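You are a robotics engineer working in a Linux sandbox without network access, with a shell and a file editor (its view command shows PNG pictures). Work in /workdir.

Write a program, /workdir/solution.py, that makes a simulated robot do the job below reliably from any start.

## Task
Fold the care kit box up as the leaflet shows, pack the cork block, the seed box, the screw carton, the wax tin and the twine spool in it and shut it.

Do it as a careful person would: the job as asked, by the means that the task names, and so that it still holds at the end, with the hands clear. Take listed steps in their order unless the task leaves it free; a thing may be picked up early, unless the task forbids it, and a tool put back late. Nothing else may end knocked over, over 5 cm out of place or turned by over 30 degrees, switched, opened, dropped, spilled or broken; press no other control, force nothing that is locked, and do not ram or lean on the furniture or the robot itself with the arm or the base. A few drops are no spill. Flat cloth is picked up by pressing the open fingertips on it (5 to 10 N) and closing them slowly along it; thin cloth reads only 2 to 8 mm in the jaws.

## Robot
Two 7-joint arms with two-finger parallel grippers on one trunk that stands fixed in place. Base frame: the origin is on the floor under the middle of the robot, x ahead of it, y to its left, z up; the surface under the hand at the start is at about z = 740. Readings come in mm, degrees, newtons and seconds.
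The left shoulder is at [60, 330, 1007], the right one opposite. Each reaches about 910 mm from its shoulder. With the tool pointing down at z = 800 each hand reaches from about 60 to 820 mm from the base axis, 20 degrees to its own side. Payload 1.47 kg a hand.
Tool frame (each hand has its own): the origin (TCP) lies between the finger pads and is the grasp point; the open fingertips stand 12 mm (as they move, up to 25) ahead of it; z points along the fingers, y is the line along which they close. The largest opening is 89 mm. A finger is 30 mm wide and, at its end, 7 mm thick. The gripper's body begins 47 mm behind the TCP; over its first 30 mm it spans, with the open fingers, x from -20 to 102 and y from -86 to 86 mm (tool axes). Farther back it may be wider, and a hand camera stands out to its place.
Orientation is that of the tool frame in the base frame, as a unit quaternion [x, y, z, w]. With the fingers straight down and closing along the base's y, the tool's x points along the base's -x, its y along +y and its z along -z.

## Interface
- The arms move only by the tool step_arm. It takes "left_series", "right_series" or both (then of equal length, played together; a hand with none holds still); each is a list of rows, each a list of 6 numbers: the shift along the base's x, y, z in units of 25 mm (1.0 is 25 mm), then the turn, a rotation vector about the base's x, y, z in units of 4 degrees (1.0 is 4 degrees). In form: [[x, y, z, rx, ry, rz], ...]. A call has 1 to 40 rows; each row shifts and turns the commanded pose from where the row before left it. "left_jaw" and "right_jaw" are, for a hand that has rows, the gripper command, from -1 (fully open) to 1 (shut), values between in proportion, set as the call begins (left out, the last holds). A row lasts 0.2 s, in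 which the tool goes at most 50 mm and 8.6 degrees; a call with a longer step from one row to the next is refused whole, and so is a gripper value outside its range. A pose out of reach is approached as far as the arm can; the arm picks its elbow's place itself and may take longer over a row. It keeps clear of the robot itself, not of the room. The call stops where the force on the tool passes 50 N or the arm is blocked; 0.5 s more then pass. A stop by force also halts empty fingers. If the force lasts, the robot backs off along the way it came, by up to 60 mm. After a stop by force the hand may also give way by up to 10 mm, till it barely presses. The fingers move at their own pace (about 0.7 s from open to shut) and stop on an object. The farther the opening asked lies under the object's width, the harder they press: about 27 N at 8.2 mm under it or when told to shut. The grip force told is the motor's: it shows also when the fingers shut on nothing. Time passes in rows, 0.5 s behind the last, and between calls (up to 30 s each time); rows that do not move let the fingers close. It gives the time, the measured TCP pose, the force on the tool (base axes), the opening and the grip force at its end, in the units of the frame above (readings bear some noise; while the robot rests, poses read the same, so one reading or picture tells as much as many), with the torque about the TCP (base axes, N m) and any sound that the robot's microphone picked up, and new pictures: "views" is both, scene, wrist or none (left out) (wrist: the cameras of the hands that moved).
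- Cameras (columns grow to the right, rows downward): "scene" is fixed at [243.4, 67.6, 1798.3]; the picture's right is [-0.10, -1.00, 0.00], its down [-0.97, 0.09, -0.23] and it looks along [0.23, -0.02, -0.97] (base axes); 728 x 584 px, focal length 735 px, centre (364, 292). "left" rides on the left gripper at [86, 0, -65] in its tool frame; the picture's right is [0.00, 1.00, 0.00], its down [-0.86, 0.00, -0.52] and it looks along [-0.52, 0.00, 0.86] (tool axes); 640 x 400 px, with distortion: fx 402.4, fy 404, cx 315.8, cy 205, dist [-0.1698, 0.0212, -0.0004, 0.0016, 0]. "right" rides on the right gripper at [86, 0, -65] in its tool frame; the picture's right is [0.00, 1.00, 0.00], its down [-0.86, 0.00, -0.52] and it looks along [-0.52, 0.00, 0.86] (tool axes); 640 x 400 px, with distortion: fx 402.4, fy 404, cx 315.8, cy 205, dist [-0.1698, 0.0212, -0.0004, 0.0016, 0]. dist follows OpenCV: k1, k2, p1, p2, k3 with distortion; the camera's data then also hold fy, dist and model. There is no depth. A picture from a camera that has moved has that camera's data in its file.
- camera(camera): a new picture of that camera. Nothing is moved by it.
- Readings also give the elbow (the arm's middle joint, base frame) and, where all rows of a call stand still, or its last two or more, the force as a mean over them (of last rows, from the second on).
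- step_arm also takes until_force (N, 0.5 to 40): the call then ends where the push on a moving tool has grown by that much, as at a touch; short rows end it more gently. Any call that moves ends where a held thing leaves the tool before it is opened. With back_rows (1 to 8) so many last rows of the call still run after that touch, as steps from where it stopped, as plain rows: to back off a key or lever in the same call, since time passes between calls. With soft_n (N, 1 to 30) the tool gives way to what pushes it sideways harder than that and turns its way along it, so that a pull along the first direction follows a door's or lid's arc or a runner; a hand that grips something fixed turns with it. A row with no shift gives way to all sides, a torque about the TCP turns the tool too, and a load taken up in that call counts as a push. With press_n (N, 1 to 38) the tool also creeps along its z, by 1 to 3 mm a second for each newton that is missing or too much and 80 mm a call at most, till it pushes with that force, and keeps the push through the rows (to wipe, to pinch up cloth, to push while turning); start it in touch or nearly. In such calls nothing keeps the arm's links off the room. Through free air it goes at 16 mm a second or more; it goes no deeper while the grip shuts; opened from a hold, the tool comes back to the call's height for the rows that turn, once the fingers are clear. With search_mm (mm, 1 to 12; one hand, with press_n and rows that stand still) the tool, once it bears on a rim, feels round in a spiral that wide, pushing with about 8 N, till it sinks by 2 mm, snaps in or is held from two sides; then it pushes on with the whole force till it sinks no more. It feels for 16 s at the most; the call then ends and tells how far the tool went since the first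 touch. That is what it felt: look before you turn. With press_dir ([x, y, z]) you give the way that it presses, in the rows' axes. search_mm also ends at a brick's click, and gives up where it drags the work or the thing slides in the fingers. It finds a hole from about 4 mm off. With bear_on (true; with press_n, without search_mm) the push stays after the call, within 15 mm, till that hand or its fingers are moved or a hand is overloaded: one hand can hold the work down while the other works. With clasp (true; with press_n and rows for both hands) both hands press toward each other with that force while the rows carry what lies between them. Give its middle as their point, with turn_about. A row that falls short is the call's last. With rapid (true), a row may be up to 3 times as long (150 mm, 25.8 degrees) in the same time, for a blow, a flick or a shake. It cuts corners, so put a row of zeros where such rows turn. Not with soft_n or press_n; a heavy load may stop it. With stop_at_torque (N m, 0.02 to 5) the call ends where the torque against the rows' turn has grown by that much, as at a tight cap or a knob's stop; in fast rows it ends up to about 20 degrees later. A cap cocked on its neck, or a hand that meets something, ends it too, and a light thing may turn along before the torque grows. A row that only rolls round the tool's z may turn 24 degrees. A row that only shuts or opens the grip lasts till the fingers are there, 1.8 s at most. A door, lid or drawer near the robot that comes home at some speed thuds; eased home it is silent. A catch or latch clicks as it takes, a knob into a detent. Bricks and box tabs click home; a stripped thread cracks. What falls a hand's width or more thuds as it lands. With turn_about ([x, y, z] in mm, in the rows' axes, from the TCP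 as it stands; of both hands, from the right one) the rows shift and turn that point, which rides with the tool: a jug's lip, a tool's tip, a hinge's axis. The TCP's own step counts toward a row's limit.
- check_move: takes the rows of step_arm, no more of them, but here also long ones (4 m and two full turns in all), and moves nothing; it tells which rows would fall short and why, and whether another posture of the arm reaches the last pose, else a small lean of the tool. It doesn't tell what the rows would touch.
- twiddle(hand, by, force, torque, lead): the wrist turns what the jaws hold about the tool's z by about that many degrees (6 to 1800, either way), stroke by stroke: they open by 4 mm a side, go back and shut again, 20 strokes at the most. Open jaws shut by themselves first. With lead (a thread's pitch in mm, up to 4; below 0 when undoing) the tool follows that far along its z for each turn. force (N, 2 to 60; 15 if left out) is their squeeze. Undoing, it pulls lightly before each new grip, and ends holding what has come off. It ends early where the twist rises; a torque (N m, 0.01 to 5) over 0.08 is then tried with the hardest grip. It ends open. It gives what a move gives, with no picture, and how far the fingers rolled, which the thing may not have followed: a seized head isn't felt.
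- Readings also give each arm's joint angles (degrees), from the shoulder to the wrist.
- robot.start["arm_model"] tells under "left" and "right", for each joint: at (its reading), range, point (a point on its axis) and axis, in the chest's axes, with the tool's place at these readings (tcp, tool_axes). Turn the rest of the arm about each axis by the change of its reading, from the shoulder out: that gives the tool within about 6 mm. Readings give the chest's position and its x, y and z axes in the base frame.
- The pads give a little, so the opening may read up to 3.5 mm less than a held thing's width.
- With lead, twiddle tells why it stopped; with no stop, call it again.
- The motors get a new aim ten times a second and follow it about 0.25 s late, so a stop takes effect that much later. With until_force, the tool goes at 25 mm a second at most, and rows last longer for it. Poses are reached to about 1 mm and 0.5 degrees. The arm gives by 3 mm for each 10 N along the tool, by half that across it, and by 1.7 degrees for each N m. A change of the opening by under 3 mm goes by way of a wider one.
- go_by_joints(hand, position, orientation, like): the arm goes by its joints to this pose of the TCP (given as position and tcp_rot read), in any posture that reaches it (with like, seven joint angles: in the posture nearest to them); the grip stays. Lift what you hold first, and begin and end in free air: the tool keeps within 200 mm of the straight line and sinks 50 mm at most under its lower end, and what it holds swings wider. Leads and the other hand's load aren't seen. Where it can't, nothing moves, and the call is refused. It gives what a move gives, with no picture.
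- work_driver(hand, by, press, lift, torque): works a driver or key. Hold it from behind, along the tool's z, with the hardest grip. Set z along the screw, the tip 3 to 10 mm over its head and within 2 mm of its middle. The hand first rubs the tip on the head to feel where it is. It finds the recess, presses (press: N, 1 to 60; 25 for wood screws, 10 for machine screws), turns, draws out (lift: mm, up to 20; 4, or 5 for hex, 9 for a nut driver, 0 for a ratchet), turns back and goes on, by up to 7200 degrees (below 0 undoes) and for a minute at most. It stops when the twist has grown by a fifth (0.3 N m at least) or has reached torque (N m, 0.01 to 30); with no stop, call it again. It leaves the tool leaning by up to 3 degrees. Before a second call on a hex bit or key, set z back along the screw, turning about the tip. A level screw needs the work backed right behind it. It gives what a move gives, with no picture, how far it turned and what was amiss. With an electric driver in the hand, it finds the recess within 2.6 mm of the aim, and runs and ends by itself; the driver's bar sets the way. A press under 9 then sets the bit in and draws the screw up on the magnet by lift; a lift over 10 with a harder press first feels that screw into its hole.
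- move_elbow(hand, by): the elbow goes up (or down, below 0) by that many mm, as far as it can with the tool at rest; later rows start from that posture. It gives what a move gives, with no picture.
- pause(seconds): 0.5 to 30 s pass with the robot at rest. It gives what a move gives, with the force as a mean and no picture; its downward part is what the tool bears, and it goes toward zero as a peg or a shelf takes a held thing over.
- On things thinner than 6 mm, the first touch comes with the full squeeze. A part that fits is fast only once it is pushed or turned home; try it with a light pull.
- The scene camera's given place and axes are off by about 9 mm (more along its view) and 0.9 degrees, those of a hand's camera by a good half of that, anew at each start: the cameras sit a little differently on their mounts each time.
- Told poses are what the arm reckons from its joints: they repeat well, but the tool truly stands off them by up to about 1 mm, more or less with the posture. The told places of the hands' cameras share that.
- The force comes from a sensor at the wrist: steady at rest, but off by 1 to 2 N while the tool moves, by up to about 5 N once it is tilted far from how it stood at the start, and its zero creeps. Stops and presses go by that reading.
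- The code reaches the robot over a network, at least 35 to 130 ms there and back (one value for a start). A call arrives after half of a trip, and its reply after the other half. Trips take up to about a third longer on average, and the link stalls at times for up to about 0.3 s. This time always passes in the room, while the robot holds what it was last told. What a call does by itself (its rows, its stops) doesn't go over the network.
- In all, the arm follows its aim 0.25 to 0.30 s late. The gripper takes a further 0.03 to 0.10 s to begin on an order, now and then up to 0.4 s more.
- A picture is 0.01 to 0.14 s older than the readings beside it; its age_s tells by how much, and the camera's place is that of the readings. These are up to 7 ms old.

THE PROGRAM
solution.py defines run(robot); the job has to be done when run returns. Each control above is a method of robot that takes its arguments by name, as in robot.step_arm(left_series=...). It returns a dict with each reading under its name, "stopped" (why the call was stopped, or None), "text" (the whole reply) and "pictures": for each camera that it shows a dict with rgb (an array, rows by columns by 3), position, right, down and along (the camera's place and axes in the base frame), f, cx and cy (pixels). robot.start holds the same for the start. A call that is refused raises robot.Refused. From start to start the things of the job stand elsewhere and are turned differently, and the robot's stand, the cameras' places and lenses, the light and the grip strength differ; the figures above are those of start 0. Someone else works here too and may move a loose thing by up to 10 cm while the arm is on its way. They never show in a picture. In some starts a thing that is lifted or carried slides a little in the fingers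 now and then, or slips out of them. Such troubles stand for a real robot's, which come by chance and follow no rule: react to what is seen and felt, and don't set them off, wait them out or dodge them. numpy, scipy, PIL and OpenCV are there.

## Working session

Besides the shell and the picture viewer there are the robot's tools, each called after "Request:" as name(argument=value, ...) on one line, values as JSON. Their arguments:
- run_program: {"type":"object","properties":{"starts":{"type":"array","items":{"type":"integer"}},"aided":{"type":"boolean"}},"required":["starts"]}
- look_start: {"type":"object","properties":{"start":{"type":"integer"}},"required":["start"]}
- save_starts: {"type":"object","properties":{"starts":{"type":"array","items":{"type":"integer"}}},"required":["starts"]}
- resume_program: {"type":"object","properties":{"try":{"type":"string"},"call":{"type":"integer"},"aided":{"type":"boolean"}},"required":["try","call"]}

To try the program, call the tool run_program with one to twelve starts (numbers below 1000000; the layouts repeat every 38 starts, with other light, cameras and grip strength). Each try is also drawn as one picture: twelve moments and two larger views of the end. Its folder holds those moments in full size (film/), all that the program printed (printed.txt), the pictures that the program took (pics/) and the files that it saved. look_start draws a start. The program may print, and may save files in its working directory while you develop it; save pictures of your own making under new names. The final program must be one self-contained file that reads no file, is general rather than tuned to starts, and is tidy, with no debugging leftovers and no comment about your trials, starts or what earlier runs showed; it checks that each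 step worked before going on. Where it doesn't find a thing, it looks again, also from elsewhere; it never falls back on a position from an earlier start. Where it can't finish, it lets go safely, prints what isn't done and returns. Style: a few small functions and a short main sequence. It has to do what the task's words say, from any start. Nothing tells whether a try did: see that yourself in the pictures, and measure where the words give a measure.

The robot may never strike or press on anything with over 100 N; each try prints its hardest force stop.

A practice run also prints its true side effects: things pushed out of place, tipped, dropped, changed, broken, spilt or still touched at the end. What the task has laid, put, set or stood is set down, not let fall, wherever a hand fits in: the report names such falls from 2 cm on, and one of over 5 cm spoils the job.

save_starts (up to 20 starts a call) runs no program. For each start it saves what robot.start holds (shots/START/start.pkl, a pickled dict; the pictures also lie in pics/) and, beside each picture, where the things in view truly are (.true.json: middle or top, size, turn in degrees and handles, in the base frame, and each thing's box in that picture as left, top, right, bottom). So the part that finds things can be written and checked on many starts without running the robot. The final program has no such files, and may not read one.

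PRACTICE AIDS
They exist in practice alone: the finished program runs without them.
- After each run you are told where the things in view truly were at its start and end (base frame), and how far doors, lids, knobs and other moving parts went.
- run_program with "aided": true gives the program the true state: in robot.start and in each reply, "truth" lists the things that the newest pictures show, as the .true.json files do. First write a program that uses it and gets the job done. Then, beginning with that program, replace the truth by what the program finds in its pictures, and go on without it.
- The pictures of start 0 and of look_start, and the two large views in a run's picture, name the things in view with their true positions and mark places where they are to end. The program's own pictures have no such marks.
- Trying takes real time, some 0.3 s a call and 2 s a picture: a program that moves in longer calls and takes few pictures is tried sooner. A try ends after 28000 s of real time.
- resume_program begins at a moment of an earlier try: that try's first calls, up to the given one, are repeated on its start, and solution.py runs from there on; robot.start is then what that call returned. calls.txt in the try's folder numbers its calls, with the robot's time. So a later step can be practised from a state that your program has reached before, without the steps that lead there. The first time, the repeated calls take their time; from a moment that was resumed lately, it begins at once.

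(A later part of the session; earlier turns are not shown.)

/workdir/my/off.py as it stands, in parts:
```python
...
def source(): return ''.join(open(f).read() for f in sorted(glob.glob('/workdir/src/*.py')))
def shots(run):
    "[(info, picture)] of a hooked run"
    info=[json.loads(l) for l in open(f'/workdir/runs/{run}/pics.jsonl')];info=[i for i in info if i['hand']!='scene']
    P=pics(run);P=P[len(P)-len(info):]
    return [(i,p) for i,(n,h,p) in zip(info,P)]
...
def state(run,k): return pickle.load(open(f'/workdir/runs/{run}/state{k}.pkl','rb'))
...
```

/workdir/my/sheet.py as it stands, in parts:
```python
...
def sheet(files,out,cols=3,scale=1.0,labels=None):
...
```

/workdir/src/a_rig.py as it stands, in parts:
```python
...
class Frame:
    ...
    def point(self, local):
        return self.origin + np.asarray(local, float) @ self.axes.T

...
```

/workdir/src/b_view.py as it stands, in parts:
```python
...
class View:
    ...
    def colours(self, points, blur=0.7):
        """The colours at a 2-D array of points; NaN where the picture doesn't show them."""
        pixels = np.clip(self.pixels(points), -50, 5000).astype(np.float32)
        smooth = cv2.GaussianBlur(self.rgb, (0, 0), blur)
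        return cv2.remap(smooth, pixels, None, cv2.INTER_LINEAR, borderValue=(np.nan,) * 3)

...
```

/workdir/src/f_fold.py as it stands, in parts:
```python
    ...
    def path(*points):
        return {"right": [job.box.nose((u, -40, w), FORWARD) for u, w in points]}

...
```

```bash
cd /workdir && cat my/hook.py my/build.sh my/brief.sh my/x_base.py my/x_roll.py my/xl.sh my/x_after.py my/sub.py; ls runs | tail -30
```

```text
# ======== dev hook (never in the final program)
import pickle as _pk, time as _tm, sys as _sys, traceback as _tb, json as _js
_LOG = open("log.txt", "a", buffering=1)
_D = dict(n=0, job=None, truth={}, t=0)
np.set_printoptions(precision=1, suppress=True, linewidth=200)
def _log(*a): print(*a, file=_LOG)
def _where():
    f = _sys._getframe(1); names = []
    while f:
        n = f.f_code.co_name
        if f.f_globals is globals() and n[0] not in "_<" and n not in ("call", "play", "attempt", "move", "go", "run", "insist"): names.append(n)
        f = f.f_back
    return "<".join(names[:3])
def _true_box():
    t = _D["truth"].get("care kit box")
    return t and Frame(t["centre"][0], t["centre"][1], wrap(t["yaw"] + 90))
class _Proxy:
    def __init__(s, robot): s._r = robot; s.start = robot.start; s.Refused = robot.Refused; s._take(robot.start)
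    def _take(s, r):
        t = r.get("truth")
        _D["t"] = r.get("t") or _D["t"]
        if t:
            now = {x["name"].replace("care kit box ", ""): x for x in (t["things"] if isinstance(t, dict) else t)}
            _D["truth"].update(now); _D["fresh"] = now
    def __getattr__(s, name):
        def _f(**kw):
            _D["n"] += 1
            try: r = getattr(s._r, name)(**kw)
            except Exception as e:
                _log(_D["n"], _where(), "REFUSED", e); raise
            s._take(r); job = _D["job"]; B = job.box if job and job.box else ROOM
            if name == "camera":
                fr = _D.get("fresh", {}); T = _true_box()
                _log(_D["n"], _where(), "PIC", kw["camera"], T and "box %.1f %.1f %.1f" % (T.x, T.y, T.yaw),
                     " ".join("%s=%.0f" % ("".join(w[0] for w in k.split()), v["now"]) for k, v in fr.items() if "now" in v and abs(v["now"]) > .6))
                _js.dump(dict(n=_D["n"], where=_where(), hand=kw["camera"], truth=_D["truth"], fresh=list(fr), box=[B.x, B.y, B.yaw],
                              pose=[job.rig.now[kw["camera"] + k] for k in ("_position", "_tcp_rot", "_finger_gap")] if kw["camera"] != "scene" else None,
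                              other=[job.rig.now[OTHER[kw["camera"]] + k] for k in ("_position", "_tcp_rot", "_finger_gap")] if kw["camera"] != "scene" else None), _PICS)
                _PICS.write("\n"); _PICS.flush()
                return r
            out = []
            for h in SIDE:
                if h + "_series" in kw or kw.get("hand") == h or name == "pause" or (job and h in job.rig.bearing and r["stopped"]):
                    R = Rotation.from_quat(r[h + "_tcp_rot"]).as_matrix()
                    out.append("%s %s F%s g%.1f" % (h[0].upper(), B.local(np.array(r[h + "_position"]) + TIP * R[:, 2]), np.array(r[h + "_contact_force"]) @ B.axes, r[h + "_finger_gap"]) + (" j3=%.0f" % r[h + "_joint angles"][2] if abs(r[h + "_joint angles"][2]) > 55 else ""))
            notes = [l[:200] for l in r["text"].split("\n") if any(w in l for w in ("reach", "short", "heard", "stopp")) and name != "move_elbow"]
            _log(_D["n"], "t%.0f" % r["t"], _where(), *out, *(["!!"] + notes if notes else []))
            return r
        return _f
_PICS = open("pics.jsonl", "a")
_recognise = Job.recognise
def _rec(self, view):
    old = self.box; ok = _recognise(self, view); T = _true_box()
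    if T and "care kit box" in _D.get("fresh", {}):
        e = np.r_[T.local(self.box.origin)[:2], wrap(self.box.yaw - T.yaw)]
        _log("   recognise", ok, "err", e, "agree %.2f" % agreement([view], self.edges(view.hand), self.box), "was off", np.r_[T.local(old.origin)[:2], wrap(old.yaw - T.yaw)])
        if DEV.get("box") and (not ok or np.abs(e).max() > DEV["box"]):
            self.box = T; _log("   TRUTH USED"); return True
    else: _log("   recognise", ok, "%.1f %.1f %.1f" % (self.box.x, self.box.y, self.box.yaw), "agree %.2f" % agreement([view], self.edges(view.hand), self.box))
    return ok
Job.recognise = _rec
_spot = spot
def spot(job, view, good):
    q = good.quality; _spot(job, view, good); ok = good.quality > q; t = _D.get("fresh", {}).get(good.name)
    if t:
        e = ok and np.array([good.frame.x - t["centre"][0], good.frame.y - t["centre"][1], 0 if good.round else wrap(good.frame.yaw - t["yaw"], 180)])
        _log("   spot", good.name, ok, "q%.2f" % good.quality, "err", e, "floor", good.floor, "true", t["centre"], t.get("tilt"))
    else: _log("   spot", good.name, ok, "q%.2f" % good.quality, good.frame and good.frame.origin, good.floor)
_fold_angle = fold_angle
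def fold_angle(*a, **k):
    r = _fold_angle(*a, **k); _log("   angle", r); return r
_shows = shows
def shows(view, edges, frame, within=3):
    r = _shows(view, edges, frame, within); o, s = trace(view, edges, frame, within + 1); _log("   shows", r, "%d/%d" % (np.sum(np.abs(np.nan_to_num(o, nan=99)) < within), len(o))); return r
_let_go = let_go
def let_go(job):
    _log("TROUBLE", repr(_sys.exc_info()[1])[:300], "<".join(f.name for f in _tb.extract_tb(_sys.exc_info()[2])[::-1] if f.name not in ("require", "insist")))
    _let_go(job)
_insist = insist
def insist(job, placing, step):
    _D["job"] = job; k = [s[2] for s in STEPS].index(step)
    if DEV.get("resume"):
        if k < DEV["resume"][1]: return
        if k == DEV["resume"][1]:
            st = _pk.load(open("/workdir/runs/%s/state%d.pkl" % tuple(DEV["resume"]), "rb"))
            job.rig.mounts, job.flat, job.box, job.station, _D["n"] = st["mounts"], st["flat"], Frame(*st["box"]), Frame(*st["station"]), st["n"]
            job.placing = globals().get(st["placing"])
            job.ground = Ground.__new__(Ground); job.ground.__dict__.update(st["ground"])
            for name, (f, floor, q) in st["goods"].items():
                G = job.goods[name]; G.frame, G.floor, G.quality = f and Frame(*f), floor, q
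    if k > DEV.get("until", 99): return
    if job.ground:
        xyz = lambda f: f and (f.x, f.y, f.yaw)
        _pk.dump(dict(mounts=job.rig.mounts, flat=job.flat, box=xyz(job.box), station=xyz(job.station), placing=job.placing and job.placing.__name__, ground=job.ground.__dict__, n=_D["n"],
                      goods={n: (xyz(G.frame), G.floor, G.quality) for n, G in job.goods.items()}), open("state%d.pkl" % k, "wb"))
    _log("==== step", k, STEPS[k][0], "after call", _D["n"], "t", _D["t"], _tm.strftime("%H:%M:%S"))
    _insist(job, placing, step, DEV.get("tries", 4))
_run = run
def run(robot):
    _run(_Proxy(robot))
#!/bin/bash
# usage: build.sh "dict(...)" (dev) or build.sh (final)
cd /workdir; cat src/*.py > solution.py
if [ -n "$1" ]; then echo "DEV = $1" >> solution.py; cat my/hook.py >> solution.py; [ -n "$2" ] && cat $2 >> solution.py; fi
python3 -m pyflakes solution.py 2>/dev/null; python3 -c "exec(open('/workdir/solution.py').read().replace('open(\"log.txt\"','open(\"/tmp/log.txt\"').replace('open(\"pics.jsonl\"','open(\"/tmp/pics.jsonl\"'))"; wc -l solution.py
#!/bin/bash
# key lines of a run's log
for r in "$@"; do echo "## $r"; grep -E "TROUBLE|====|angle|shows|recognise False|out of reach|REFUSED|TRUTH" runs/$r/log.txt | sed 's/==== step/\n=/; s/after call.*//; s/   / /' | cut -c1-150 | tr '\n' ' ' | sed 's/  */ /g; s/ = /\n/g'; echo; done

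def _load(robot, run, k):
    job = Job(_Proxy(robot)); _D["job"] = job
    st = _pk.load(open("/workdir/runs/%s/state%d.pkl" % (run, k), "rb"))
    job.rig.mounts, job.flat, job.box, job.station = st["mounts"], st["flat"], Frame(*st["box"]), Frame(*st["station"])
    job.placing = globals().get(st["placing"])
    job.ground = Ground.__new__(Ground); job.ground.__dict__.update(st["ground"])
    for name, (f, floor, q) in st["goods"].items():
        G = job.goods[name]; G.frame, G.floor, G.quality = f and Frame(*f), floor, q
    return job
def _watch(job, cams=("left",)):
    mv = job.rig.move
    def move(*a, **k):
        mv(*a, **k)
        for c in cams: job.rig.robot.camera(camera=c)
    job.rig.move = move
def run(robot):
    job = _load(robot, "053_start11", 6)
    job.station = job.box = Frame(489.9, -144.1, 2.9)
    _watch(job, ("right",))
    lock_front_wall(job)
#!/bin/bash
# experiment log: moves with the angles of the picture after them
sed -E 's/^[0-9]+ t[0-9]+ [a-z_<]+ //; s/^[0-9]+ [a-z_<]* ?PIC (left|right|scene)/      /; s/ (rbe|lbe|bw|ls|rs)=[0-9]+//g; s/stopped in row/stop/; s/: the held thing left the tool.*//' runs/$1/log.txt | awk '/^       /{printf "%s",substr($0,6); next}{printf "\n%s",substr($0,1,150)}'; echo


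# dev: picture of each good after it is put
_go0 = Job.go
def _go(self, hand, points, tool=None, **o):
    if _sys._getframe(1).f_code.co_name == "put":
        u, v, _ = points[0]
        _go0(self, hand, [points[0]], tool); _go0(self, hand, [(u, v, 100)], tool, gap=89); self.rig.look("left")
        points = points[1:]
    _go0(self, hand, points, tool, **o)
Job.go = _go
def sub(p,a,b):
    p='/workdir/src/'+p+'.py';s=open(p).read();assert a in s,(p,a);open(p,'w').write(s.replace(a,b))
def between(p,a,b,new):
    "replace from marker a up to (not including) marker b"
    p='/workdir/src/'+p+'.py';s=open(p).read();i=s.index(a);j=s.index(b,i+1) if b else len(s);open(p,'w').write(s[:i]+new+s[j:])
049_start3
050_start1
051_start1
052_start0
052_start1
052_start3
052_start5
053_start0
053_start11
053_start17
053_start8
054_start11
055_start11
056_start11
057_start10
057_start13
057_start14
057_start19
057_start23
057_start24
057_start6
057_start9
058_start12
058_start13
058_start15
058_start18
058_start23
058_start4
058_start7
058_start9
```

```bash
cd /workdir && awk '/==== step 6/,/==== step 8/' runs/058_start7/log.txt | cut -c1-220 | head -90
```

```text
==== step 6 creasing the front wall after call 108 t 206.8 04:55:57
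109 t208 ease_off<pin<crease_front_wall L [-2.  71.8  5.6] F[-0.3  0.1 -0.1] g0.0
110 t211 pin<crease_front_wall L [48.3 71.3 66.1] F[ 0.1 -0.  -0.3] g0.0 R [  -1.7 -135.1  146.4] F[-0.6 -0.3  0.3] g0.0
111 t212 locate<confirm<pin R [  -0.1 -135.5  146.9] F[-0.2 -0.4  0. ] g0.0
112 look<locate<confirm PIC right box 470.0 -206.0 0.0 lbe=84 ls=80 lfe=81 rs=80 rbe=83 rfe=84
   recognise True err [-0.9 -0.   0.1] agree 0.97 was off [-0.6 -0.1  0. ]
113 t213 pin<crease_front_wall L [48.6 72.   8.7] F[ 0.1 -0.2  0. ] g0.0
114 t216 press<bear_on<bear_on L [46.  73.9  2.1] F[ 1.6  2.8 36.7] g0.0
115 t217 locate<confirm<pin R [  -0.1 -134.9  145.9] F[-0.1 -0.6  0.6] g0.0
116 look<locate<confirm PIC right box 470.0 -206.0 0.0 lbe=84 ls=80 lfe=81 rs=80 rbe=83
   recognise True err [-1.   0.   0.1] agree 0.97 was off [-0.9 -0.   0.1]
117 t221 crease_front_wall R [-183.8  -25.3   95. ] F[ 0.1 -0.3  0. ] g0.0
118 t222 pry_up<crease_front_wall R [-184.1  -24.7   18. ] F[-0.1 -0.2 -0.2] g0.0
119 t224 pry_up<crease_front_wall R [-183.6  -25.8   -1.4] F[-0.2 -0.2  0.1] g0.0
120 t228 press<pry_up<crease_front_wall R [-165.9  -26.8   42.1] F[-6.1 -3.4  0.7] g0.0
121 t232 crease_front_wall R [-87.8 -23.8  35.7] F[-1.1  0.   1.8] g0.0
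122 t234 crease_front_wall R [-139.1  -40.3   89.1] F[-0.1 -0.2  0.1] g0.0
123 t237 locate<crease_front_wall R [  -0.4 -135.2  145.5] F[-0.1 -0.4  0. ] g0.0
124 look<locate<crease_front_wall PIC right box 471.0 -206.0 0.0 lbe=84 ls=80 lfe=81 rs=80 rbe=83 fw=3
   recognise True err [-0.8 -0.5  0.5] agree 0.96 was off [-2.   0.   0.1]
   shows False 3/17
==== step 7 locking the front wall after call 124 t 237.2 04:57:07
125 t239 ease_off<pin<raise_front_wall L [45.1 74.   2.9] F[-0.4  1.1  3.8] g0.0
126 t240 pin<raise_front_wall<lock_front_wall L [47.3 72.1 63.4] F[-0.4 -0.2 -0.3] g0.0 R [  60.  -130.4  146.1] F[-0.5 -0.1  0. ] g0.0
127 t241 locate<confirm<pin R [  59.8 -130.2  146.1] F[-0.2 -0.3 -0.2] g0.0
128 look<locate<confirm PIC right box 471.0 -206.0 0.0 lbe=84 ls=80 lfe=81 rbe=83 rs=80 fw=3
   recognise True err [-1.3 -0.8  0.5] agree 1.00 was off [-0.8 -0.5  0.5]
129 t243 pin<raise_front_wall<lock_front_wall L [48.9 72.6  7.8] F[ 0.2 -0.   0.1] g0.0
130 t246 press<bear_on<bear_on L [46.9 73.   2.3] F[ 1.7  2.5 36.5] g0.0
131 t247 locate<confirm<pin R [  60.2 -130.1  145.9] F[ 0.1 -0.1  0.3] g0.0
132 look<locate<confirm PIC right box 471.0 -206.0 0.0 lbe=84 ls=80 lfe=81 rbe=83 fw=3 rs=80
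   recognise True err [-1.2 -0.9  0.6] agree 1.00 was off [-1.3 -0.8  0.5]
133 t249 raise_front_wall<lock_front_wall R [-101.7  -53.5    0.9] F[-0.  -0.2  0. ] g88.4
134 t250 raise_front_wall<lock_front_wall R [-92.7 -54.2  -1.3] F[-1.9 -1.   2.8] g63.6
   shows True 5/5
135 t254 press<raise_front_wall<lock_front_wall R [-68.1 -56.2  25.8] F[-7.6 -2.9  1.9] g65.2
136 t256 raise_front_wall<lock_front_wall R [-42.2 -52.1  22.1] F[-4.4 -0.5  2.1] g64.8
137 t258 raise_front_wall<lock_front_wall R [-43.6 -53.8   7. ] F[-7.9 -3.5 23.6] g71.2
138 t261 press<bear_on<bear_on R [-42.4 -53.8   7.5] F[-6.6 -3.7 23.9] g69.6
139 t262 ease_off<locate<roll_inner_wall L [46.2 73.5  2.8] F[-0.4  0.8  2.5] g0.0
140 t264 locate<roll_inner_wall<lock_front_wall L [ 59.2 129.7 144.7] F[ 0.3 -0.2  0.2] g0.0
141 look<locate<roll_inner_wall PIC left box 473.0 -207.0 1.0 rfe=89 fw=84 iw=1 wt=53 rs=80 rbe=83 lfe=89 lbe=84
   recognise True err [-1.  -0.5  0.4] agree 1.00 was off [-3.2  0.1 -0.4]
142 t267 roll_inner_wall<lock_front_wall L [-66.3 100.8  99. ] F[-0.3  0.8  0.5] g49.6
143 t268 roll_inner_wall<lock_front_wall L [-67.1  76.6  72.1] F[0.2 0.2 0.2] g49.6
144 t273 roll_inner_wall<lock_front_wall L [-65.7  76.2   5.2] F[5.8 0.2 6.6] g52.0
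145 t274 roll_inner_wall<lock_front_wall L [-62.4  76.4   5.1] F[9.4 0.5 7. ] g42.8
146 t275 roll_inner_wall<lock_front_wall L [-64.5  76.5   4.8] F[11.7 -2.3  6.4] g42.8
147 t277 ease_off<pinch_tabs_home<lock_front_wall R [-50.3 -53.   -0.1] F[-2.1 -0.1  0.9] g64.0 !! stopped in row 3 (right hand): the held thing left the tool; the commanded pose is now the measured one
148 t278 pinch_tabs_home<lock_front_wall R [-64.3 -53.8   4.1] F[-0.5 -0.2  0.7] g42.0
149 t280 pinch_tabs_home<lock_front_wall L [-67.8  75.8   7.4] F[0.1 1.1 9.8] g41.2 R [-68.5 -53.7   4.3] F[ 0.9 -0.4  2.6] g42.0
150 t282 pinch_tabs_home<lock_front_wall L [-69.4  75.2   6.5] F[ 0.   0.8 11.2] g40.8 R [-69.8 -54.5   4.2] F[ 1.3 -2.2  0.3] g41.2
151 t283 pinch_tabs_home<lock_front_wall L [-69.7  75.9   5.9] F[ 0.2 -1.  11.8] g40.4 R [-69.8 -53.9   4.7] F[-0.4 -2.8 -0.2] g40.8
152 t285 pinch_tabs_home<lock_front_wall L [-68.6  75.6   7.6] F[-1.1 -1.  17.5] g39.2 R [-68.5 -53.5   6.2] F[-3.1 -1.5  3.2] g40.0
153 t286 pinch_tabs_home<lock_front_wall L [-68.8  75.9   5.2] F[ 0.3 -3.4 15.1] g38.8 R [-68.7 -53.3   4.7] F[-0.7  3.2  0.9] g38.8
154 t288 pinch_tabs_home<lock_front_wall L [-70.5  76.4   5.6] F[-0.3 -3.  16.9] g28.8 R [-69.7 -53.6   7.6] F[-4.2  3.  10.2] g29.2
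155 t291 pinch_tabs_home<lock_front_wall L [-70.   75.8   8.2] F[-0.4  0.2  0. ] g34.8 R [-69.5 -53.5   9.2] F[-0.2 -0.1  0.2] g34.4
156 t292 rise<pinch_tabs_home<lock_front_wall L [-71.9  84.4  50.8] F[-0.1 -0.2 -0.2] g34.4 R [-70.9 -55.   59.9] F[-0.1 -0.4 -0.2] g34.4
157 t295 lock_front_wall L [ -1.  189.6 146.6] F[ 0.1  0.2 -0.2] g34.4 R [  60.3 -130.1  145.9] F[-0.1  0.3  0. ] g34.4
158 t296 locate<lock_front_wall R [  60.3 -130.2  145.9] F[-0.3  0.   0.1] g0.0
159 look<locate<lock_front_wall PIC right box 490.0 -206.0 2.0 rbe=83 rs=69 ls=67 lfe=72 rfe=75 lbe=84 iw=3
   recognise True err [-1.1 -0.2  0.2] agree 1.00 was off [-18.1  -0.9  -0.6]
   shows False 3/14
TROUBLE Trouble("the tabs don't lock") lock_front_wall
160 t298 let_go<let_go R [  41.6 -131.5  145.9] F[-0.2 -0.2 -0.1] g0.0
161 t299 let_go<let_go L [-15.4 189.  146.6] F[ 0.   0.3 -0.3] g34.4
162 t301 pin<raise_front_wall<lock_front_wall L [48.7 71.9 66.8] F[-0.5  0.3  0.2] g0.0 R [  60.2 -130.   146.1] F[0.3 0.2 0. ] g0.0
163 t302 locate<confirm<pin R [  60.  -130.1  146. ] F[0.  0.1 0. ] g0.0
164 look<locate<confirm PIC right box 490.0 -206.0 2.0 lbe=84 ls=67 lfe=72 rbe=83 iw=3 rs=69 fw=46
   recognise True err [-0.6 -0.7  0.3] agree 1.00 was off [-1.1 -0.2  0.2]
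165 t304 pin<raise_front_wall<lock_front_wall L [47.8 72.7  8. ] F[-0.1  0.1  0.3] g0.0
166 t307 press<bear_on<bear_on L [45.8 74.2  2.4] F[ 2.6  2.3 37. ] g0.0
167 t308 locate<confirm<pin R [  60.  -130.1  146. ] F[-1.  -0.4 -0.2] g0.0
168 look<locate<confirm PIC right box 490.0 -206.0 2.0 lbe=84 ls=67 lfe=72 rbe=83 fw=46 iw=3 rs=69
   recognise True err [-0.7 -1.2  0.4] agree 1.00 was off [-0.6 -0.7  0.3]
169 t310 raise_front_wall<lock_front_wall R [-101.7  -53.3    2.2] F[0.4 1.6 1.4] g88.8
170 t312 raise_front_wall<lock_front_wall R [-93.  -54.7  -1.5] F[-0.4  0.2  3.5] g63.6
   shows False 2/5
171 t314 raise_front_wall<lock_front_wall R [-68.  -53.9  17.6] F[-0.7 -0.7  0.3] g63.6
172 t315 raise_front_wall<lock_front_wall R [-46.3 -54.2  20.8] F[-3.5 -0.5  2.1] g64.4
173 t317 raise_front_wall<lock_front_wall R [-43.9 -53.6   1.6] F[-4.2 -0.3  9.2] g66.0
174 t319 press<bear_on<bear_on R [-42.2 -53.5  -4.4] F[-2.4 -0.8 21.7] g67.2
175 t320 ease_off<locate<roll_inner_wall L [45.3 74.7  3.1] F[ 1.3 -1.   2.6] g0.0
176 t323 locate<roll_inner_wall<lock_front_wall L [ 59.7 129.8 142.8] F[-0.1  0.3 -0.2] g0.0
177 look<locate<roll_inner_wall PIC left box 490.0 -207.0 2.0 rfe=109 fw=88 iw=3 wt=65 rs=75 rbe=83 lfe=109 lbe=84
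   recognise True err [-0.7  0.2  0.4] agree 0.63 was off [-0.7 -0.2  0.4]
178 t325 roll_inner_wall<lock_front_wall L [-66.6 100.3  99.9] F[0.1 0.1 0.2] g50.4
179 t326 roll_inner_wall<lock_front_wall L [-67.1  76.5  72.5] F[0.  0.1 0.1] g50.4
180 t331 roll_inner_wall<lock_front_wall L [-67.5  77.    4.1] F[ 4.2 -0.5  4.9] g56.0
181 t332 roll_inner_wall<lock_front_wall L [-70.5  76.5   2.6] F[-2.5  1.2  6.7] g36.4
```

```bash
cd /workdir && for r in runs/057_* runs/058_*; do echo "## $r"; awk '/==== step 7/,/==== step 8/' $r/log.txt | grep -E "PIC|raise_front_wall|bear_on" | sed -n '2p;5,12p' | sed -E 's/ (rbe|lbe|bw)=[0-9]+//g; s/raise_front_wall<lock_front_wall//; s/[a-z_]*<[a-z_<]*//' | cut -c1-120; done | head -170
```

```text
## runs/057_start10
157  PIC right box 398.0 -141.0 0.0 ls=89 rs=89
170  PIC right box 398.0 -141.0 0.0 rlw=88 ls=89 rs=89
## runs/057_start13
158  PIC right box 401.0 -142.0 0.0 ls=89 rs=89
171  PIC right box 401.0 -142.0 0.0 rlw=89 ls=89 rs=89
## runs/057_start14
157  PIC right box 398.0 -140.0 0.0 ls=89 rs=89
170  PIC right box 399.0 -140.0 0.0 rlw=87 ls=89 rs=89
## runs/057_start19
157  PIC right box 402.0 -199.0 0.0 ls=89 rs=89
170  PIC right box 402.0 -199.0 0.0 rlw=87 ls=89 rs=89
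## runs/057_start23
## runs/057_start24
185  PIC right box 402.0 -231.0 0.0 ls=89 rs=89
198  PIC right box 402.0 -231.0 0.0 rlw=89 ls=89 rs=89
## runs/057_start6
152  PIC right box 399.0 -207.0 0.0 ls=89 rs=89
165  PIC right box 399.0 -207.0 0.0 rlw=89 ls=89 rs=89
## runs/057_start9
## runs/058_start12
120 t216  L [46.6 71.6 62.1] F[-0.2 -0.3  0.7] g0.0 R [  59.7 -130.9  146.3] F[ 0.4 -0.4 -0.1] g0.0
124 t222  L [46.  73.8  2.2] F[ 2.9  0.8 35.4] g0.0
126  PIC right box 468.0 -244.0 0.0 ls=80 lfe=83 fw=3 rs=80
127 t225  R [-101.3  -54.     1.3] F[-0.2  0.6  0.5] g88.8
128 t226  R [-92.4 -53.6  -1.1] F[-1.   0.7  1.3] g64.0
129 t230  R [-69.9 -56.   25.6] F[-8.4 -4.   2.2] g65.3
130 t232  R [-42.  -52.3  21.9] F[-3.9  0.1  2.7] g65.3
131 t233  R [-43.6 -53.8  -0.6] F[-3.  -0.7  4.7] g65.7
132 t236  R [-41.7 -53.7  -4.4] F[-3.6 -1.9 22.8] g67.3
## runs/058_start13
## runs/058_start15
121 t221  L [47.8 71.9 65. ] F[ 0.1 -0.1  0.3] g0.0 R [  59.  -130.3  145.8] F[-0.5 -0.2 -0.2] g0.0
125 t226  L [46.3 73.7  2.2] F[ 2.4  1.5 36.6] g0.0
127  PIC right box 483.0 -139.0 -1.0 ls=80 lfe=82 fw=2 rs=80
128 t229  R [-102.   -54.     1.5] F[ 0.1 -0.2 -0.2] g88.7
129 t231  R [-92.4 -54.2  -1.5] F[-1.9 -0.4  2.2] g64.1
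130 t234  R [-68.4 -56.5  25.1] F[-7.8 -3.3  1. ] g65.5
131 t236  R [-41.5 -52.1  22.6] F[-4.1 -0.4  1.8] g65.2
132 t238  R [-44.3 -53.8   1.7] F[-3.4 -1.4  8.8] g66.7
133 t240  R [-40.5 -53.3  -5.1] F[ 0.1 -1.  19.9] g67.6
## runs/058_start18
116 t216  L [47.3 72.9 63.4] F[ 0.6 -0.1  0.2] g0.0 R [  59.3 -130.2  146. ] F[-0.4 -0.1 -0.2] g0.0
120 t221  L [46.5 73.5  2.1] F[ 3.1  1.5 36.6] g0.0
122  PIC right box 463.0 -233.0 3.0 ls=79 lfe=82 fw=3 rs=80
123 t224  R [-102.   -54.     1.8] F[-0.2  0.1  0. ] g88.7
124 t226  R [-92.4 -54.1  -1.2] F[-1.6 -0.5  1.7] g64.1
125 t230  R [-69.1 -55.9  25.7] F[-7.9 -3.8  2.2] g65.2
126 t231  R [-42.1 -52.4  22.2] F[-4.7 -0.2  2.1] g64.8
127 t233  R [-43.8 -54.    0.4] F[-3.2  0.3  6.4] g65.5
128 t236  R [-41.2 -53.9  -3.9] F[-2.  -0.3 21.9] g66.4
## runs/058_start23
125 t238  L [48.5 71.  65.8] F[0.3 0.4 0.1] g0.0 R [  58.3 -129.7  146.5] F[ 0.1 -0.3 -0.5] g0.0
129 t244  L [45.9 73.4  2.2] F[ 1.   3.8 37.1] g0.0
131  PIC right box 470.0 -124.0 -1.0 ls=80 lfe=84 rs=81 fw=3
132 t248  R [-101.8  -53.9    0.9] F[ 0.1 -0.1 -0.7] g88.8
133 t249  R [-92.3 -53.9  -1. ] F[-0.6  0.1  0.5] g64.0
134 t253  R [-70.4 -57.6  25.2] F[-8.8 -4.8  1.8] g64.8
135 t254  R [-41.3 -50.7  23.2] F[-4.3 -0.5  2.3] g65.2
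136 t256  R [-43.7 -53.9   0.6] F[-3.4 -1.3  6.6] g66.4
137 t258  R [-41.1 -53.7  -4. ] F[-0.8 -2.  21.9] g66.8
## runs/058_start4
116 t217  L [48.4 71.3 65.9] F[ 0.1 -0.4  0.2] g0.0 R [  60.5 -129.5  145. ] F[ 0.3 -0.   0.5] g0.0
120 t222  L [46.7 73.4  2.4] F[ 2.4  1.3 36.9] g0.0
122  PIC right box 471.0 -153.0 2.0 ls=81 lfe=84 fw=2 rs=80
123 t226  R [-101.6  -53.3    1.6] F[ 0.5 -0.1  0.5] g88.7
124 t227  R [-92.2 -54.3  -1.4] F[-0.4  0.2  1.5] g64.1
125 t231  R [-68.4 -57.3  25.8] F[-9.  -5.6  4.2] g65.2
126 t232  R [-40.9 -51.   22.1] F[-3.7  0.9  2.8] g64.4
127 t234  R [-43.  -53.3   9.7] F[-7.9 -1.8 27.5] g70.5
128 t237  R [-41.9 -53.1  10.4] F[-6.2 -3.9 22.8] g69.6
## runs/058_start7
126 t240  L [47.3 72.1 63.4] F[-0.4 -0.2 -0.3] g0.0 R [  60.  -130.4  146.1] F[-0.5 -0.1  0. ] g0.0
130 t246  L [46.9 73.   2.3] F[ 1.7  2.5 36.5] g0.0
132  PIC right box 471.0 -206.0 0.0 ls=80 lfe=81 fw=3 rs=80
133 t249  R [-101.7  -53.5    0.9] F[-0.  -0.2  0. ] g88.4
134 t250  R [-92.7 -54.2  -1.3] F[-1.9 -1.   2.8] g63.6
135 t254  R [-68.1 -56.2  25.8] F[-7.6 -2.9  1.9] g65.2
136 t256  R [-42.2 -52.1  22.1] F[-4.4 -0.5  2.1] g64.8
137 t258  R [-43.6 -53.8   7. ] F[-7.9 -3.5 23.6] g71.2
138 t261  R [-42.4 -53.8   7.5] F[-6.6 -3.7 23.9] g69.6
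## runs/058_start9
126 t238  L [48.2 71.7 65.9] F[-0.1 -0.3  0.4] g0.0 R [  58.9 -130.4  147.1] F[-0.3  0.2 -0.1] g0.0
130 t243  L [46.5 73.4  2.7] F[ 0.7  1.8 38.4] g0.0
132  PIC right box 481.0 -144.0 1.0 ls=80 lfe=83 rs=81 fw=5 wt=67
133 t247  R [-101.6  -53.5    1.6] F[-0.3  0.2 -0.1] g88.8
134 t248  R [-92.5 -54.8  -0.9] F[-1.9  0.6  2. ] g64.1
135 t252  R [-68.2 -56.8  25.3] F[-7.7 -2.6  1.3] g65.3
136 t254  R [-42.3 -52.1  22.1] F[-4.5 -0.   2. ] g65.3
137 t256  R [-44.  -53.6   0.3] F[-3.5 -1.   7.4] g66.7
138 t258  R [-39.8 -53.2  -5.7] F[ 1.3 -1.7 20.4] g67.7
```

```bash
cd /workdir && for r in runs/057_* runs/058_*; do echo "## $r $(grep -E 'press<pry_up<crease' -A1 $r/log.txt | head -2 | sed -E 's/^[0-9]+ t[0-9]+ [a-z_<]+ //' | tr '\n' ' ') | $(grep -E 'raise_front_wall<lock_front_wall R' $r/log.txt | grep -v pin | sed -n 5p | sed -E 's/^[0-9]+ t[0-9]+ [a-z_<]+ //') | $(grep -E 'roll_inner_wall PIC' $r/log.txt | head -1 | grep -oE '(fw|wt|iw)=[0-9]+' | tr '\n' ' ')"; done; cat /tmp/t16.py
```

```text
## runs/057_start10 R [-166.6  -27.6   42.4] F[-5.4 -2.5  0.5] g0.0 R [-87.4 -22.7  35.3] F[-0.8  0.8  2.7] g0.0  | R [-44.  -54.6   0.4] F[-3.5 -1.8  6.2] g65.2 | fw=86 iw=5 wt=64 
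## runs/057_start13 R [-165.5  -26.8   42.8] F[-6.1 -3.2  0.6] g0.0 R [-88.6 -22.7  34.1] F[-2.6  0.6  1.7] g0.0  | R [-44.  -53.4   1.8] F[-3.7 -1.1  7.7] g65.9 | fw=86 iw=4 wt=69 
## runs/057_start14 R [-165.6  -26.4   42.4] F[-5.7 -1.9  0.6] g0.0 R [-88.3 -23.9  34.4] F[-1.7  0.4  1.9] g0.0  | R [-43.6 -54.4   1.3] F[-2.7 -0.7  9. ] g66.4 | fw=83 iw=5 wt=67 
## runs/057_start19 R [-165.9  -26.1   42.1] F[-5.6 -2.1  0.6] g0.0 R [-86.8 -23.4  35.8] F[-0.7  0.2  2.3] g0.0  | R [-43.5 -54.    1.7] F[-3.  -1.3  8.9] g66.5 | fw=84 iw=4 wt=69 
## runs/057_start23 R [-167.3  -26.5   42.4] F[-4.2 -2.  -0.8] g0.0 R [-88.9 -23.3  34.9] F[-2.6  0.3  1. ] g0.0  | R [-43.6 -53.4   1.8] F[-4.3 -2.2  9.4] g66.8 | fw=82 iw=5 wt=69 
## runs/057_start24 R [-166.9  -25.6   42.5] F[-7.1 -2.9  1.3] g0.0 R [-87.3 -23.5  35.1] F[-0.5  0.3  2.3] g0.0  | R [-44.5 -54.3   1. ] F[-2.6 -0.7  6.4] g65.3 | fw=83 iw=7 wt=66 
## runs/057_start6 R [-167.6  -26.2   41.6] F[-6.7 -2.   1.4] g0.0 R [-87.1 -23.2  35.4] F[-0.8 -0.1  2.6] g0.0  | R [-43.2 -53.3   0.8] F[-2.5 -0.3  6.5] g65.1 | fw=86 iw=3 wt=66 
## runs/057_start9  |  | 
## runs/058_start12 R [-166.7  -25.5   43.1] F[-6.3 -2.7  1.3] g0.0 R [-87.6 -23.9  34.7] F[-0.8  0.5  2.5] g0.0  | R [-43.6 -53.8  -0.6] F[-3.  -0.7  4.7] g65.7 | fw=85 iw=7 wt=63 
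## runs/058_start13 R [-160.1  -24.5   44.7] F[-0.1  0.  -0.1] g0.0 R [-91.1 -26.   33. ] F[-0.1  0.2  0. ] g0.0  |  | 
## runs/058_start15 R [-165.8  -26.7   42. ] F[-5.1 -2.6 -0.2] g0.0 R [-87.7 -22.8  35.4] F[-1.2 -0.   1.7] g0.0  | R [-44.3 -53.8   1.7] F[-3.4 -1.4  8.8] g66.7 | fw=85 iw=4 wt=68 
## runs/058_start18 R [-166.6  -25.5   42.8] F[-6.2 -3.   0.4] g0.0 R [-87.9 -24.   35. ] F[-1.1 -0.5  2. ] g0.0  | R [-43.8 -54.    0.4] F[-3.2  0.3  6.4] g65.5 | fw=86 iw=6 wt=64 
## runs/058_start23 R [-165.7  -26.4   42.3] F[-6.1 -2.3  0. ] g0.0 R [-87.8 -22.9  35.6] F[-1.   0.1  1.9] g0.0  | R [-43.7 -53.9   0.6] F[-3.4 -1.3  6.6] g66.4 | fw=86 iw=6 wt=64 
## runs/058_start4 R [-165.5  -27.3   42.3] F[-5.5 -2.   1. ] g0.0 R [-87.8 -23.1  35.2] F[-0.4  0.4  2.2] g0.0  | R [-43.  -53.3   9.7] F[-7.9 -1.8 27.5] g70.5 | fw=87 iw=4 wt=65 
## runs/058_start7 R [-165.9  -26.8   42.1] F[-6.1 -3.4  0.7] g0.0 R [-87.8 -23.8  35.7] F[-1.1  0.   1.8] g0.0  | R [-43.6 -53.8   7. ] F[-7.9 -3.5 23.6] g71.2 | fw=84 iw=1 wt=53 
## runs/058_start9 R [-165.3  -26.8   42.6] F[-5.1 -2.8 -0.3] g0.0 R [-88.  -23.4  34.9] F[-2.6  0.5  1.5] g0.0  | R [-44.  -53.6   0.3] F[-3.5 -1.   7.4] g66.7 | fw=85 iw=5 wt=68 
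import sys; sys.path.insert(0,'/workdir/my')
from off import *; from sheet import sheet
import cv2
g={}; exec(source(),g)
ims=[]
for run in sys.argv[1:]:
    st=state(run,7)
    for i,p in shots(run):
        if 'roll_inner' in i['where']:
            v=g['View'](p,i['hand'],st['mounts'][i['hand']]); t=i['truth']['care kit box']; F=g['Frame'](*i['box'])
            # resample on the plane v=-46 (u,w)
            us=np.arange(-130,60,.3); ws=np.arange(130,-10,-.3)
            P=np.stack(np.broadcast_arrays(us[None,:],-46.,ws[:,None]),-1)
            im=np.nan_to_num(v.colours(F.point(P),0.3),nan=0)
            im=np.ascontiguousarray((255*(np.clip(im,0,255)/255)**.55)[...,::-1].astype(np.uint8))
            for u in range(-120,60,20): cv2.line(im,(int((u+130)/.3),0),(int((u+130)/.3),470),(0,255,0),1); cv2.putText(im,str(u),(int((u+130)/.3),460),0,.4,(0,0,255))
            for w in range(0,130,20): cv2.line(im,(0,int((130-w)/.3)),(640,int((130-w)/.3)),(0,255,0),1); cv2.putText(im,str(w),(0,int((130-w)/.3)),0,.4,(0,0,255))
            ims+= [np.ascontiguousarray((255*(p['rgb']/255)**.6)[...,::-1].astype(np.uint8)),im]; break
sheet(ims,'/tmp/s.png',2,1.0,[str(k) for k in range(len(ims))])
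```

```bash
cd /workdir && python3 /tmp/t16.py 058_start4 058_start7 058_start12 && cat my/off.py
```

```text
import sys,glob,json,os,time
sys.path.insert(0,'/workdir/my')
import cam
def loadsrc(*parts):
    g={}
    for p in parts: exec(compile(open(p if '/' in p else f'/workdir/src/{p}.py').read(),p,'exec'),g)
    return g
def pics(run,lo=1,hi=9999):
    out=[]
    for f in sorted(glob.glob(f'/workdir/runs/{run}/pics/*.png')):
        n,h=os.path.basename(f)[:-4].split('_')
        if h in('left','right') and lo<=int(n)<=hi: out.append((int(n),h,cam.load(f)))
    return out
def true_things(n):
    T={}
    for c in ('scene','left','right'):
        for t in json.load(open(f'/workdir/shots/{n}/pics/000_{c}.true.json'))['things']: T[t['name']]=t
    return T
import pickle,numpy as np
np.set_printoptions(precision=1,suppress=True,linewidth=200)
def source(): return ''.join(open(f).read() for f in sorted(glob.glob('/workdir/src/*.py')))
def shots(run):
    "[(info, picture)] of a hooked run"
    info=[json.loads(l) for l in open(f'/workdir/runs/{run}/pics.jsonl')];info=[i for i in info if i['hand']!='scene']
    P=pics(run);P=P[len(P)-len(info):]
    return [(i,p) for i,(n,h,p) in zip(info,P)]
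def mkview(g,i,p,mounts):
    v=g['View'](p,i['hand'],mounts[i['hand']]);v.hide_fingers(np.array(i['pose'][0]),g['Rotation'].from_quat(i['pose'][1]).as_matrix(),i['pose'][2]);v.info=i
    t=i['truth']['care kit box'];v.true=g['Frame'](t['centre'][0],t['centre'][1],g['wrap'](t['yaw']+90));return v
def err(g,f,T): return np.r_[T.local(f.origin)[:2],g['wrap'](f.yaw-T.yaw)]
def state(run,k): return pickle.load(open(f'/workdir/runs/{run}/state{k}.pkl','rb'))
def draw(g,v,frame,edges=None,pts=None):
    import cv2
    im=np.ascontiguousarray(np.nan_to_num(v.rgb,nan=60)[...,::-1].astype(np.uint8))
    if edges is not None:
        o,s=g['trace'](v,edges,frame,3.5)
        for p,a,b in zip(v.pixels(frame.point(edges[:,:3])),o,s):
            if abs(p).max()<3000: cv2.circle(im,(int(p[0]),int(p[1])),2,(0,200,0) if abs(a)<1.8 else (0,0,255) if b else (255,0,0),-1)
    if pts is not None:
        for p in v.pixels(frame.point(pts)).reshape(-1,2): cv2.circle(im,(int(p[0]),int(p[1])),1,(255,255,0),-1)
    return im
```

View /tmp/s.png

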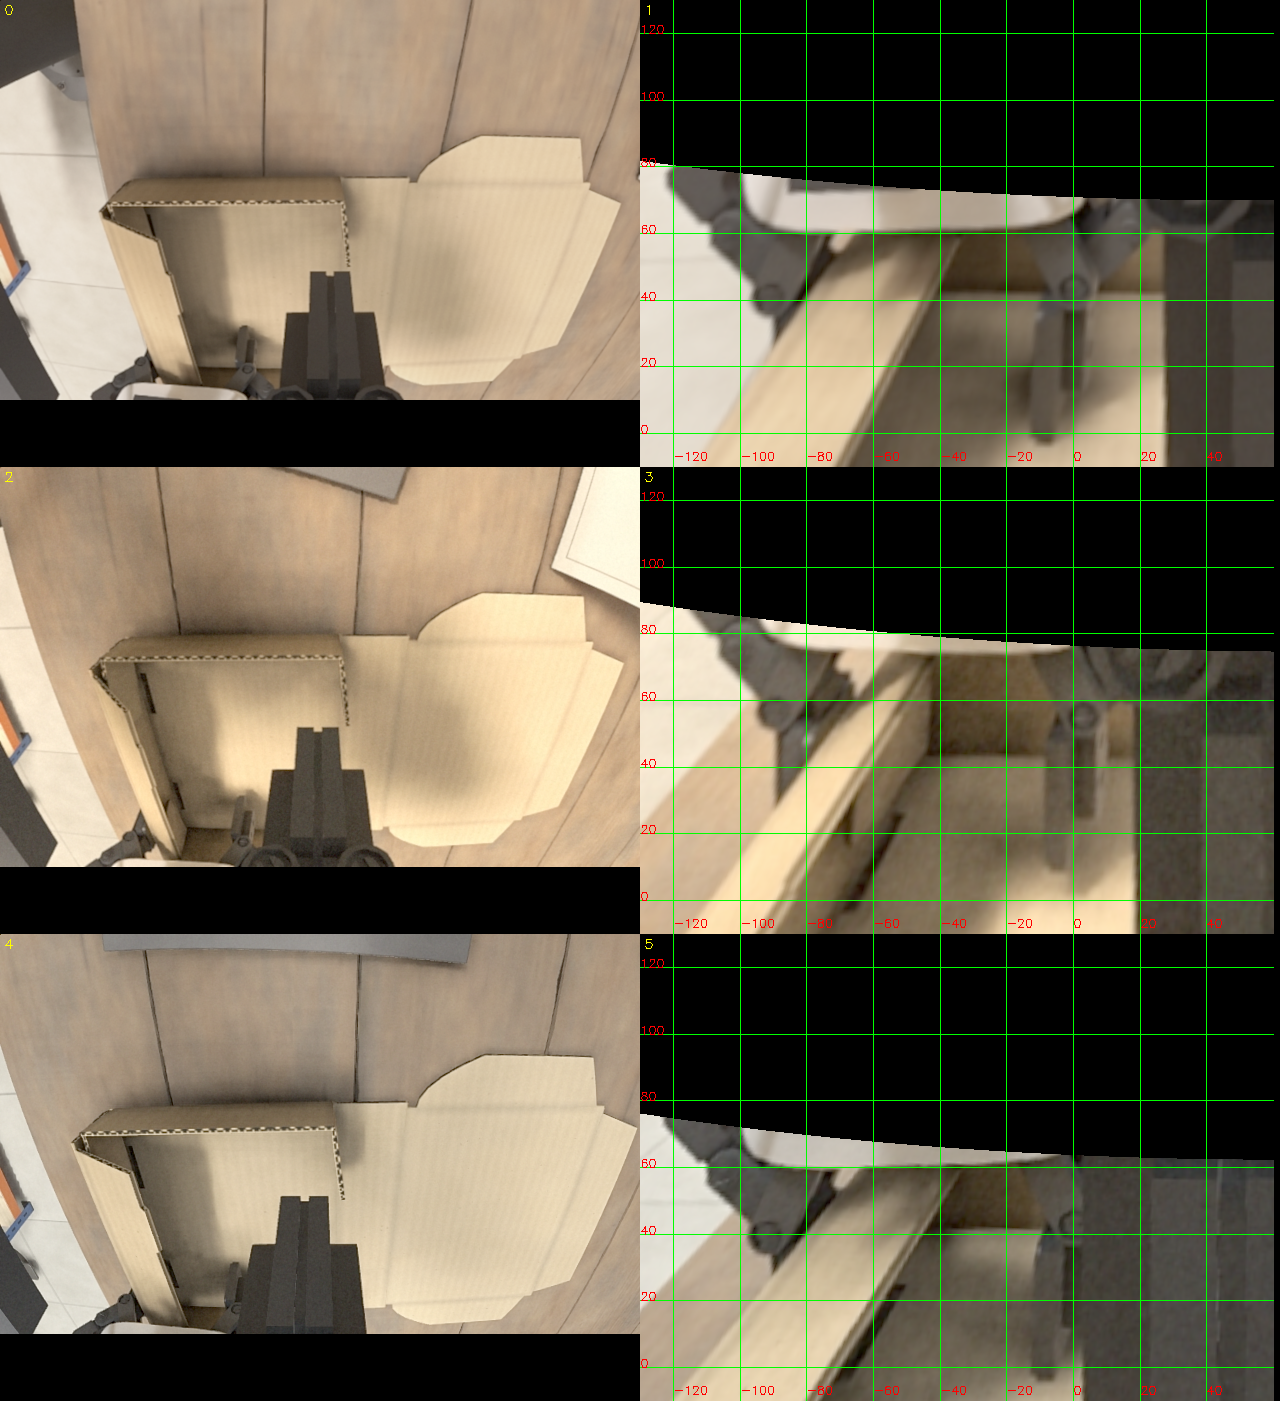

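```bash
cd /workdir && cat > /tmp/t17.py <<'E'
import sys; sys.path.insert(0,'/workdir/my')
from off import *; from sheet import sheet
import cv2
g={}; exec(source(),g)
ims=[];names=[]
for run in sys.argv[1:]:
    st=state(run,7)
    for i,p in shots(run):
        if 'crease_front_wall' in i['where'] and 'confirm' not in i['where']:
            v=g['View'](p,i['hand'],st['mounts'][i['hand']]); F=g['Frame'](*i['box'])
            us=np.arange(-170,-70,.25); ws=np.arange(70,-10,-.25)
            P=np.stack(np.broadcast_arrays(us[None,:],-97.,ws[:,None]),-1)
            ims+= [np.ascontiguousarray((255*(p['rgb']/255)**.8)[...,::-1].astype(np.uint8))]; names.append(run); break
sheet(ims,'/tmp/s.png',2,1.0,names)
E
python3 /tmp/t17.py 058_start4 058_start7 058_start12 058_start9
```

```text
(no output)
```

View /tmp/s.png

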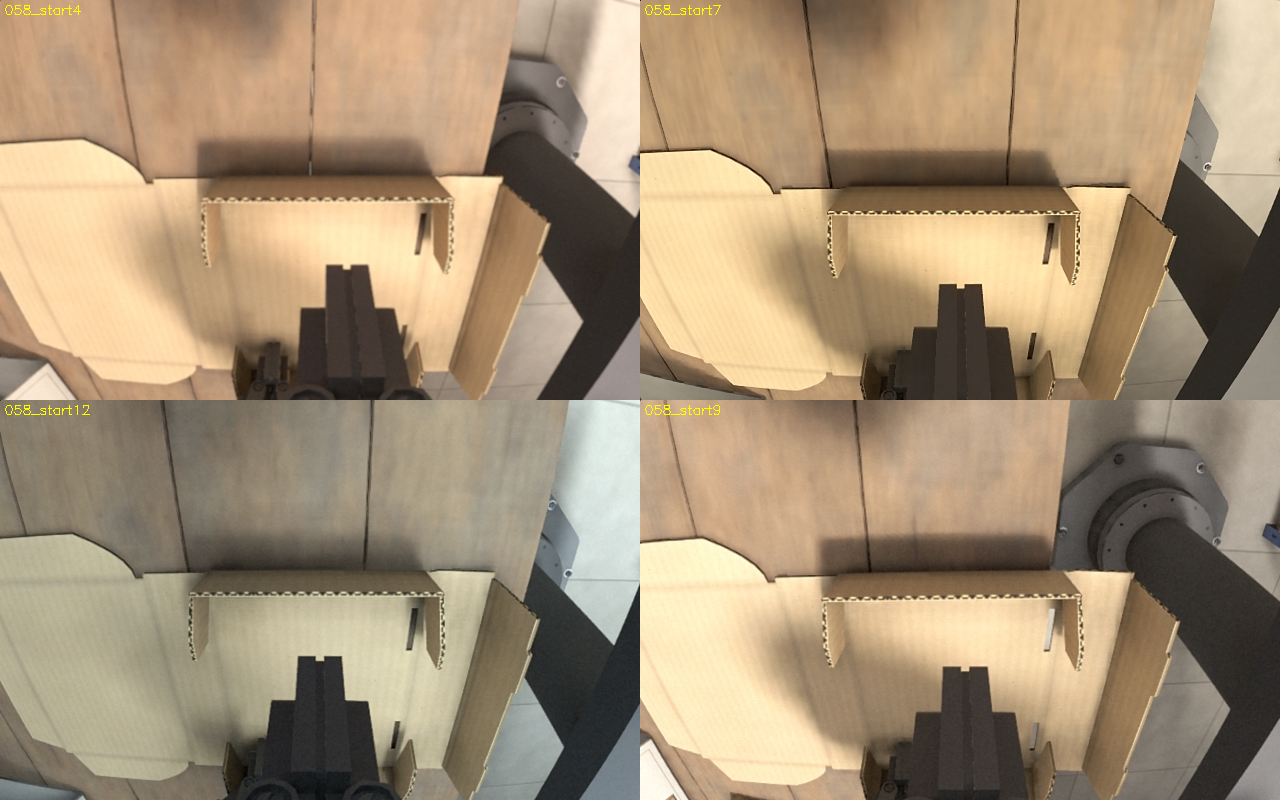

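```bash
cd /workdir && cat > /tmp/t17.py <<'E'
import sys; sys.path.insert(0,'/workdir/my')
from off import *; from sheet import sheet
import cv2
g={}; exec(source(),g)
ims=[];names=[]
for run in sys.argv[1:]:
    st=state(run,7)
    for i,p in shots(run):
        if 'crease_front_wall' in i['where'] and 'confirm' not in i['where']:
            v=g['View'](p,i['hand'],st['mounts'][i['hand']]); F=g['Frame'](*i['box'])
            an=np.radians(np.arange(100,30,-.25)); vs=np.arange(-110,110,.7)
            P=np.stack(np.broadcast_arrays(-117.3-47.5*np.cos(an)[:,None],vs[None,:],3+47.5*np.sin(an)[:,None]),-1)
            im=np.ascontiguousarray(np.nan_to_num(v.colours(F.point(P),0.3),nan=0)[...,::-1].astype(np.uint8))
            for a in range(40,100,10): cv2.line(im,(0,(100-a)*4),(400,(100-a)*4),(0,255,0),1); cv2.putText(im,str(a),(0,(100-a)*4),0,.4,(0,0,255))
            ims+= [im]; names.append(run); break
sheet(ims,'/tmp/s.png',4,1.0,names)
E
python3 /tmp/t17.py 058_start4 058_start7 058_start12 058_start9 058_start15 058_start18 058_start23 057_start14
```

```text
(no output)
```

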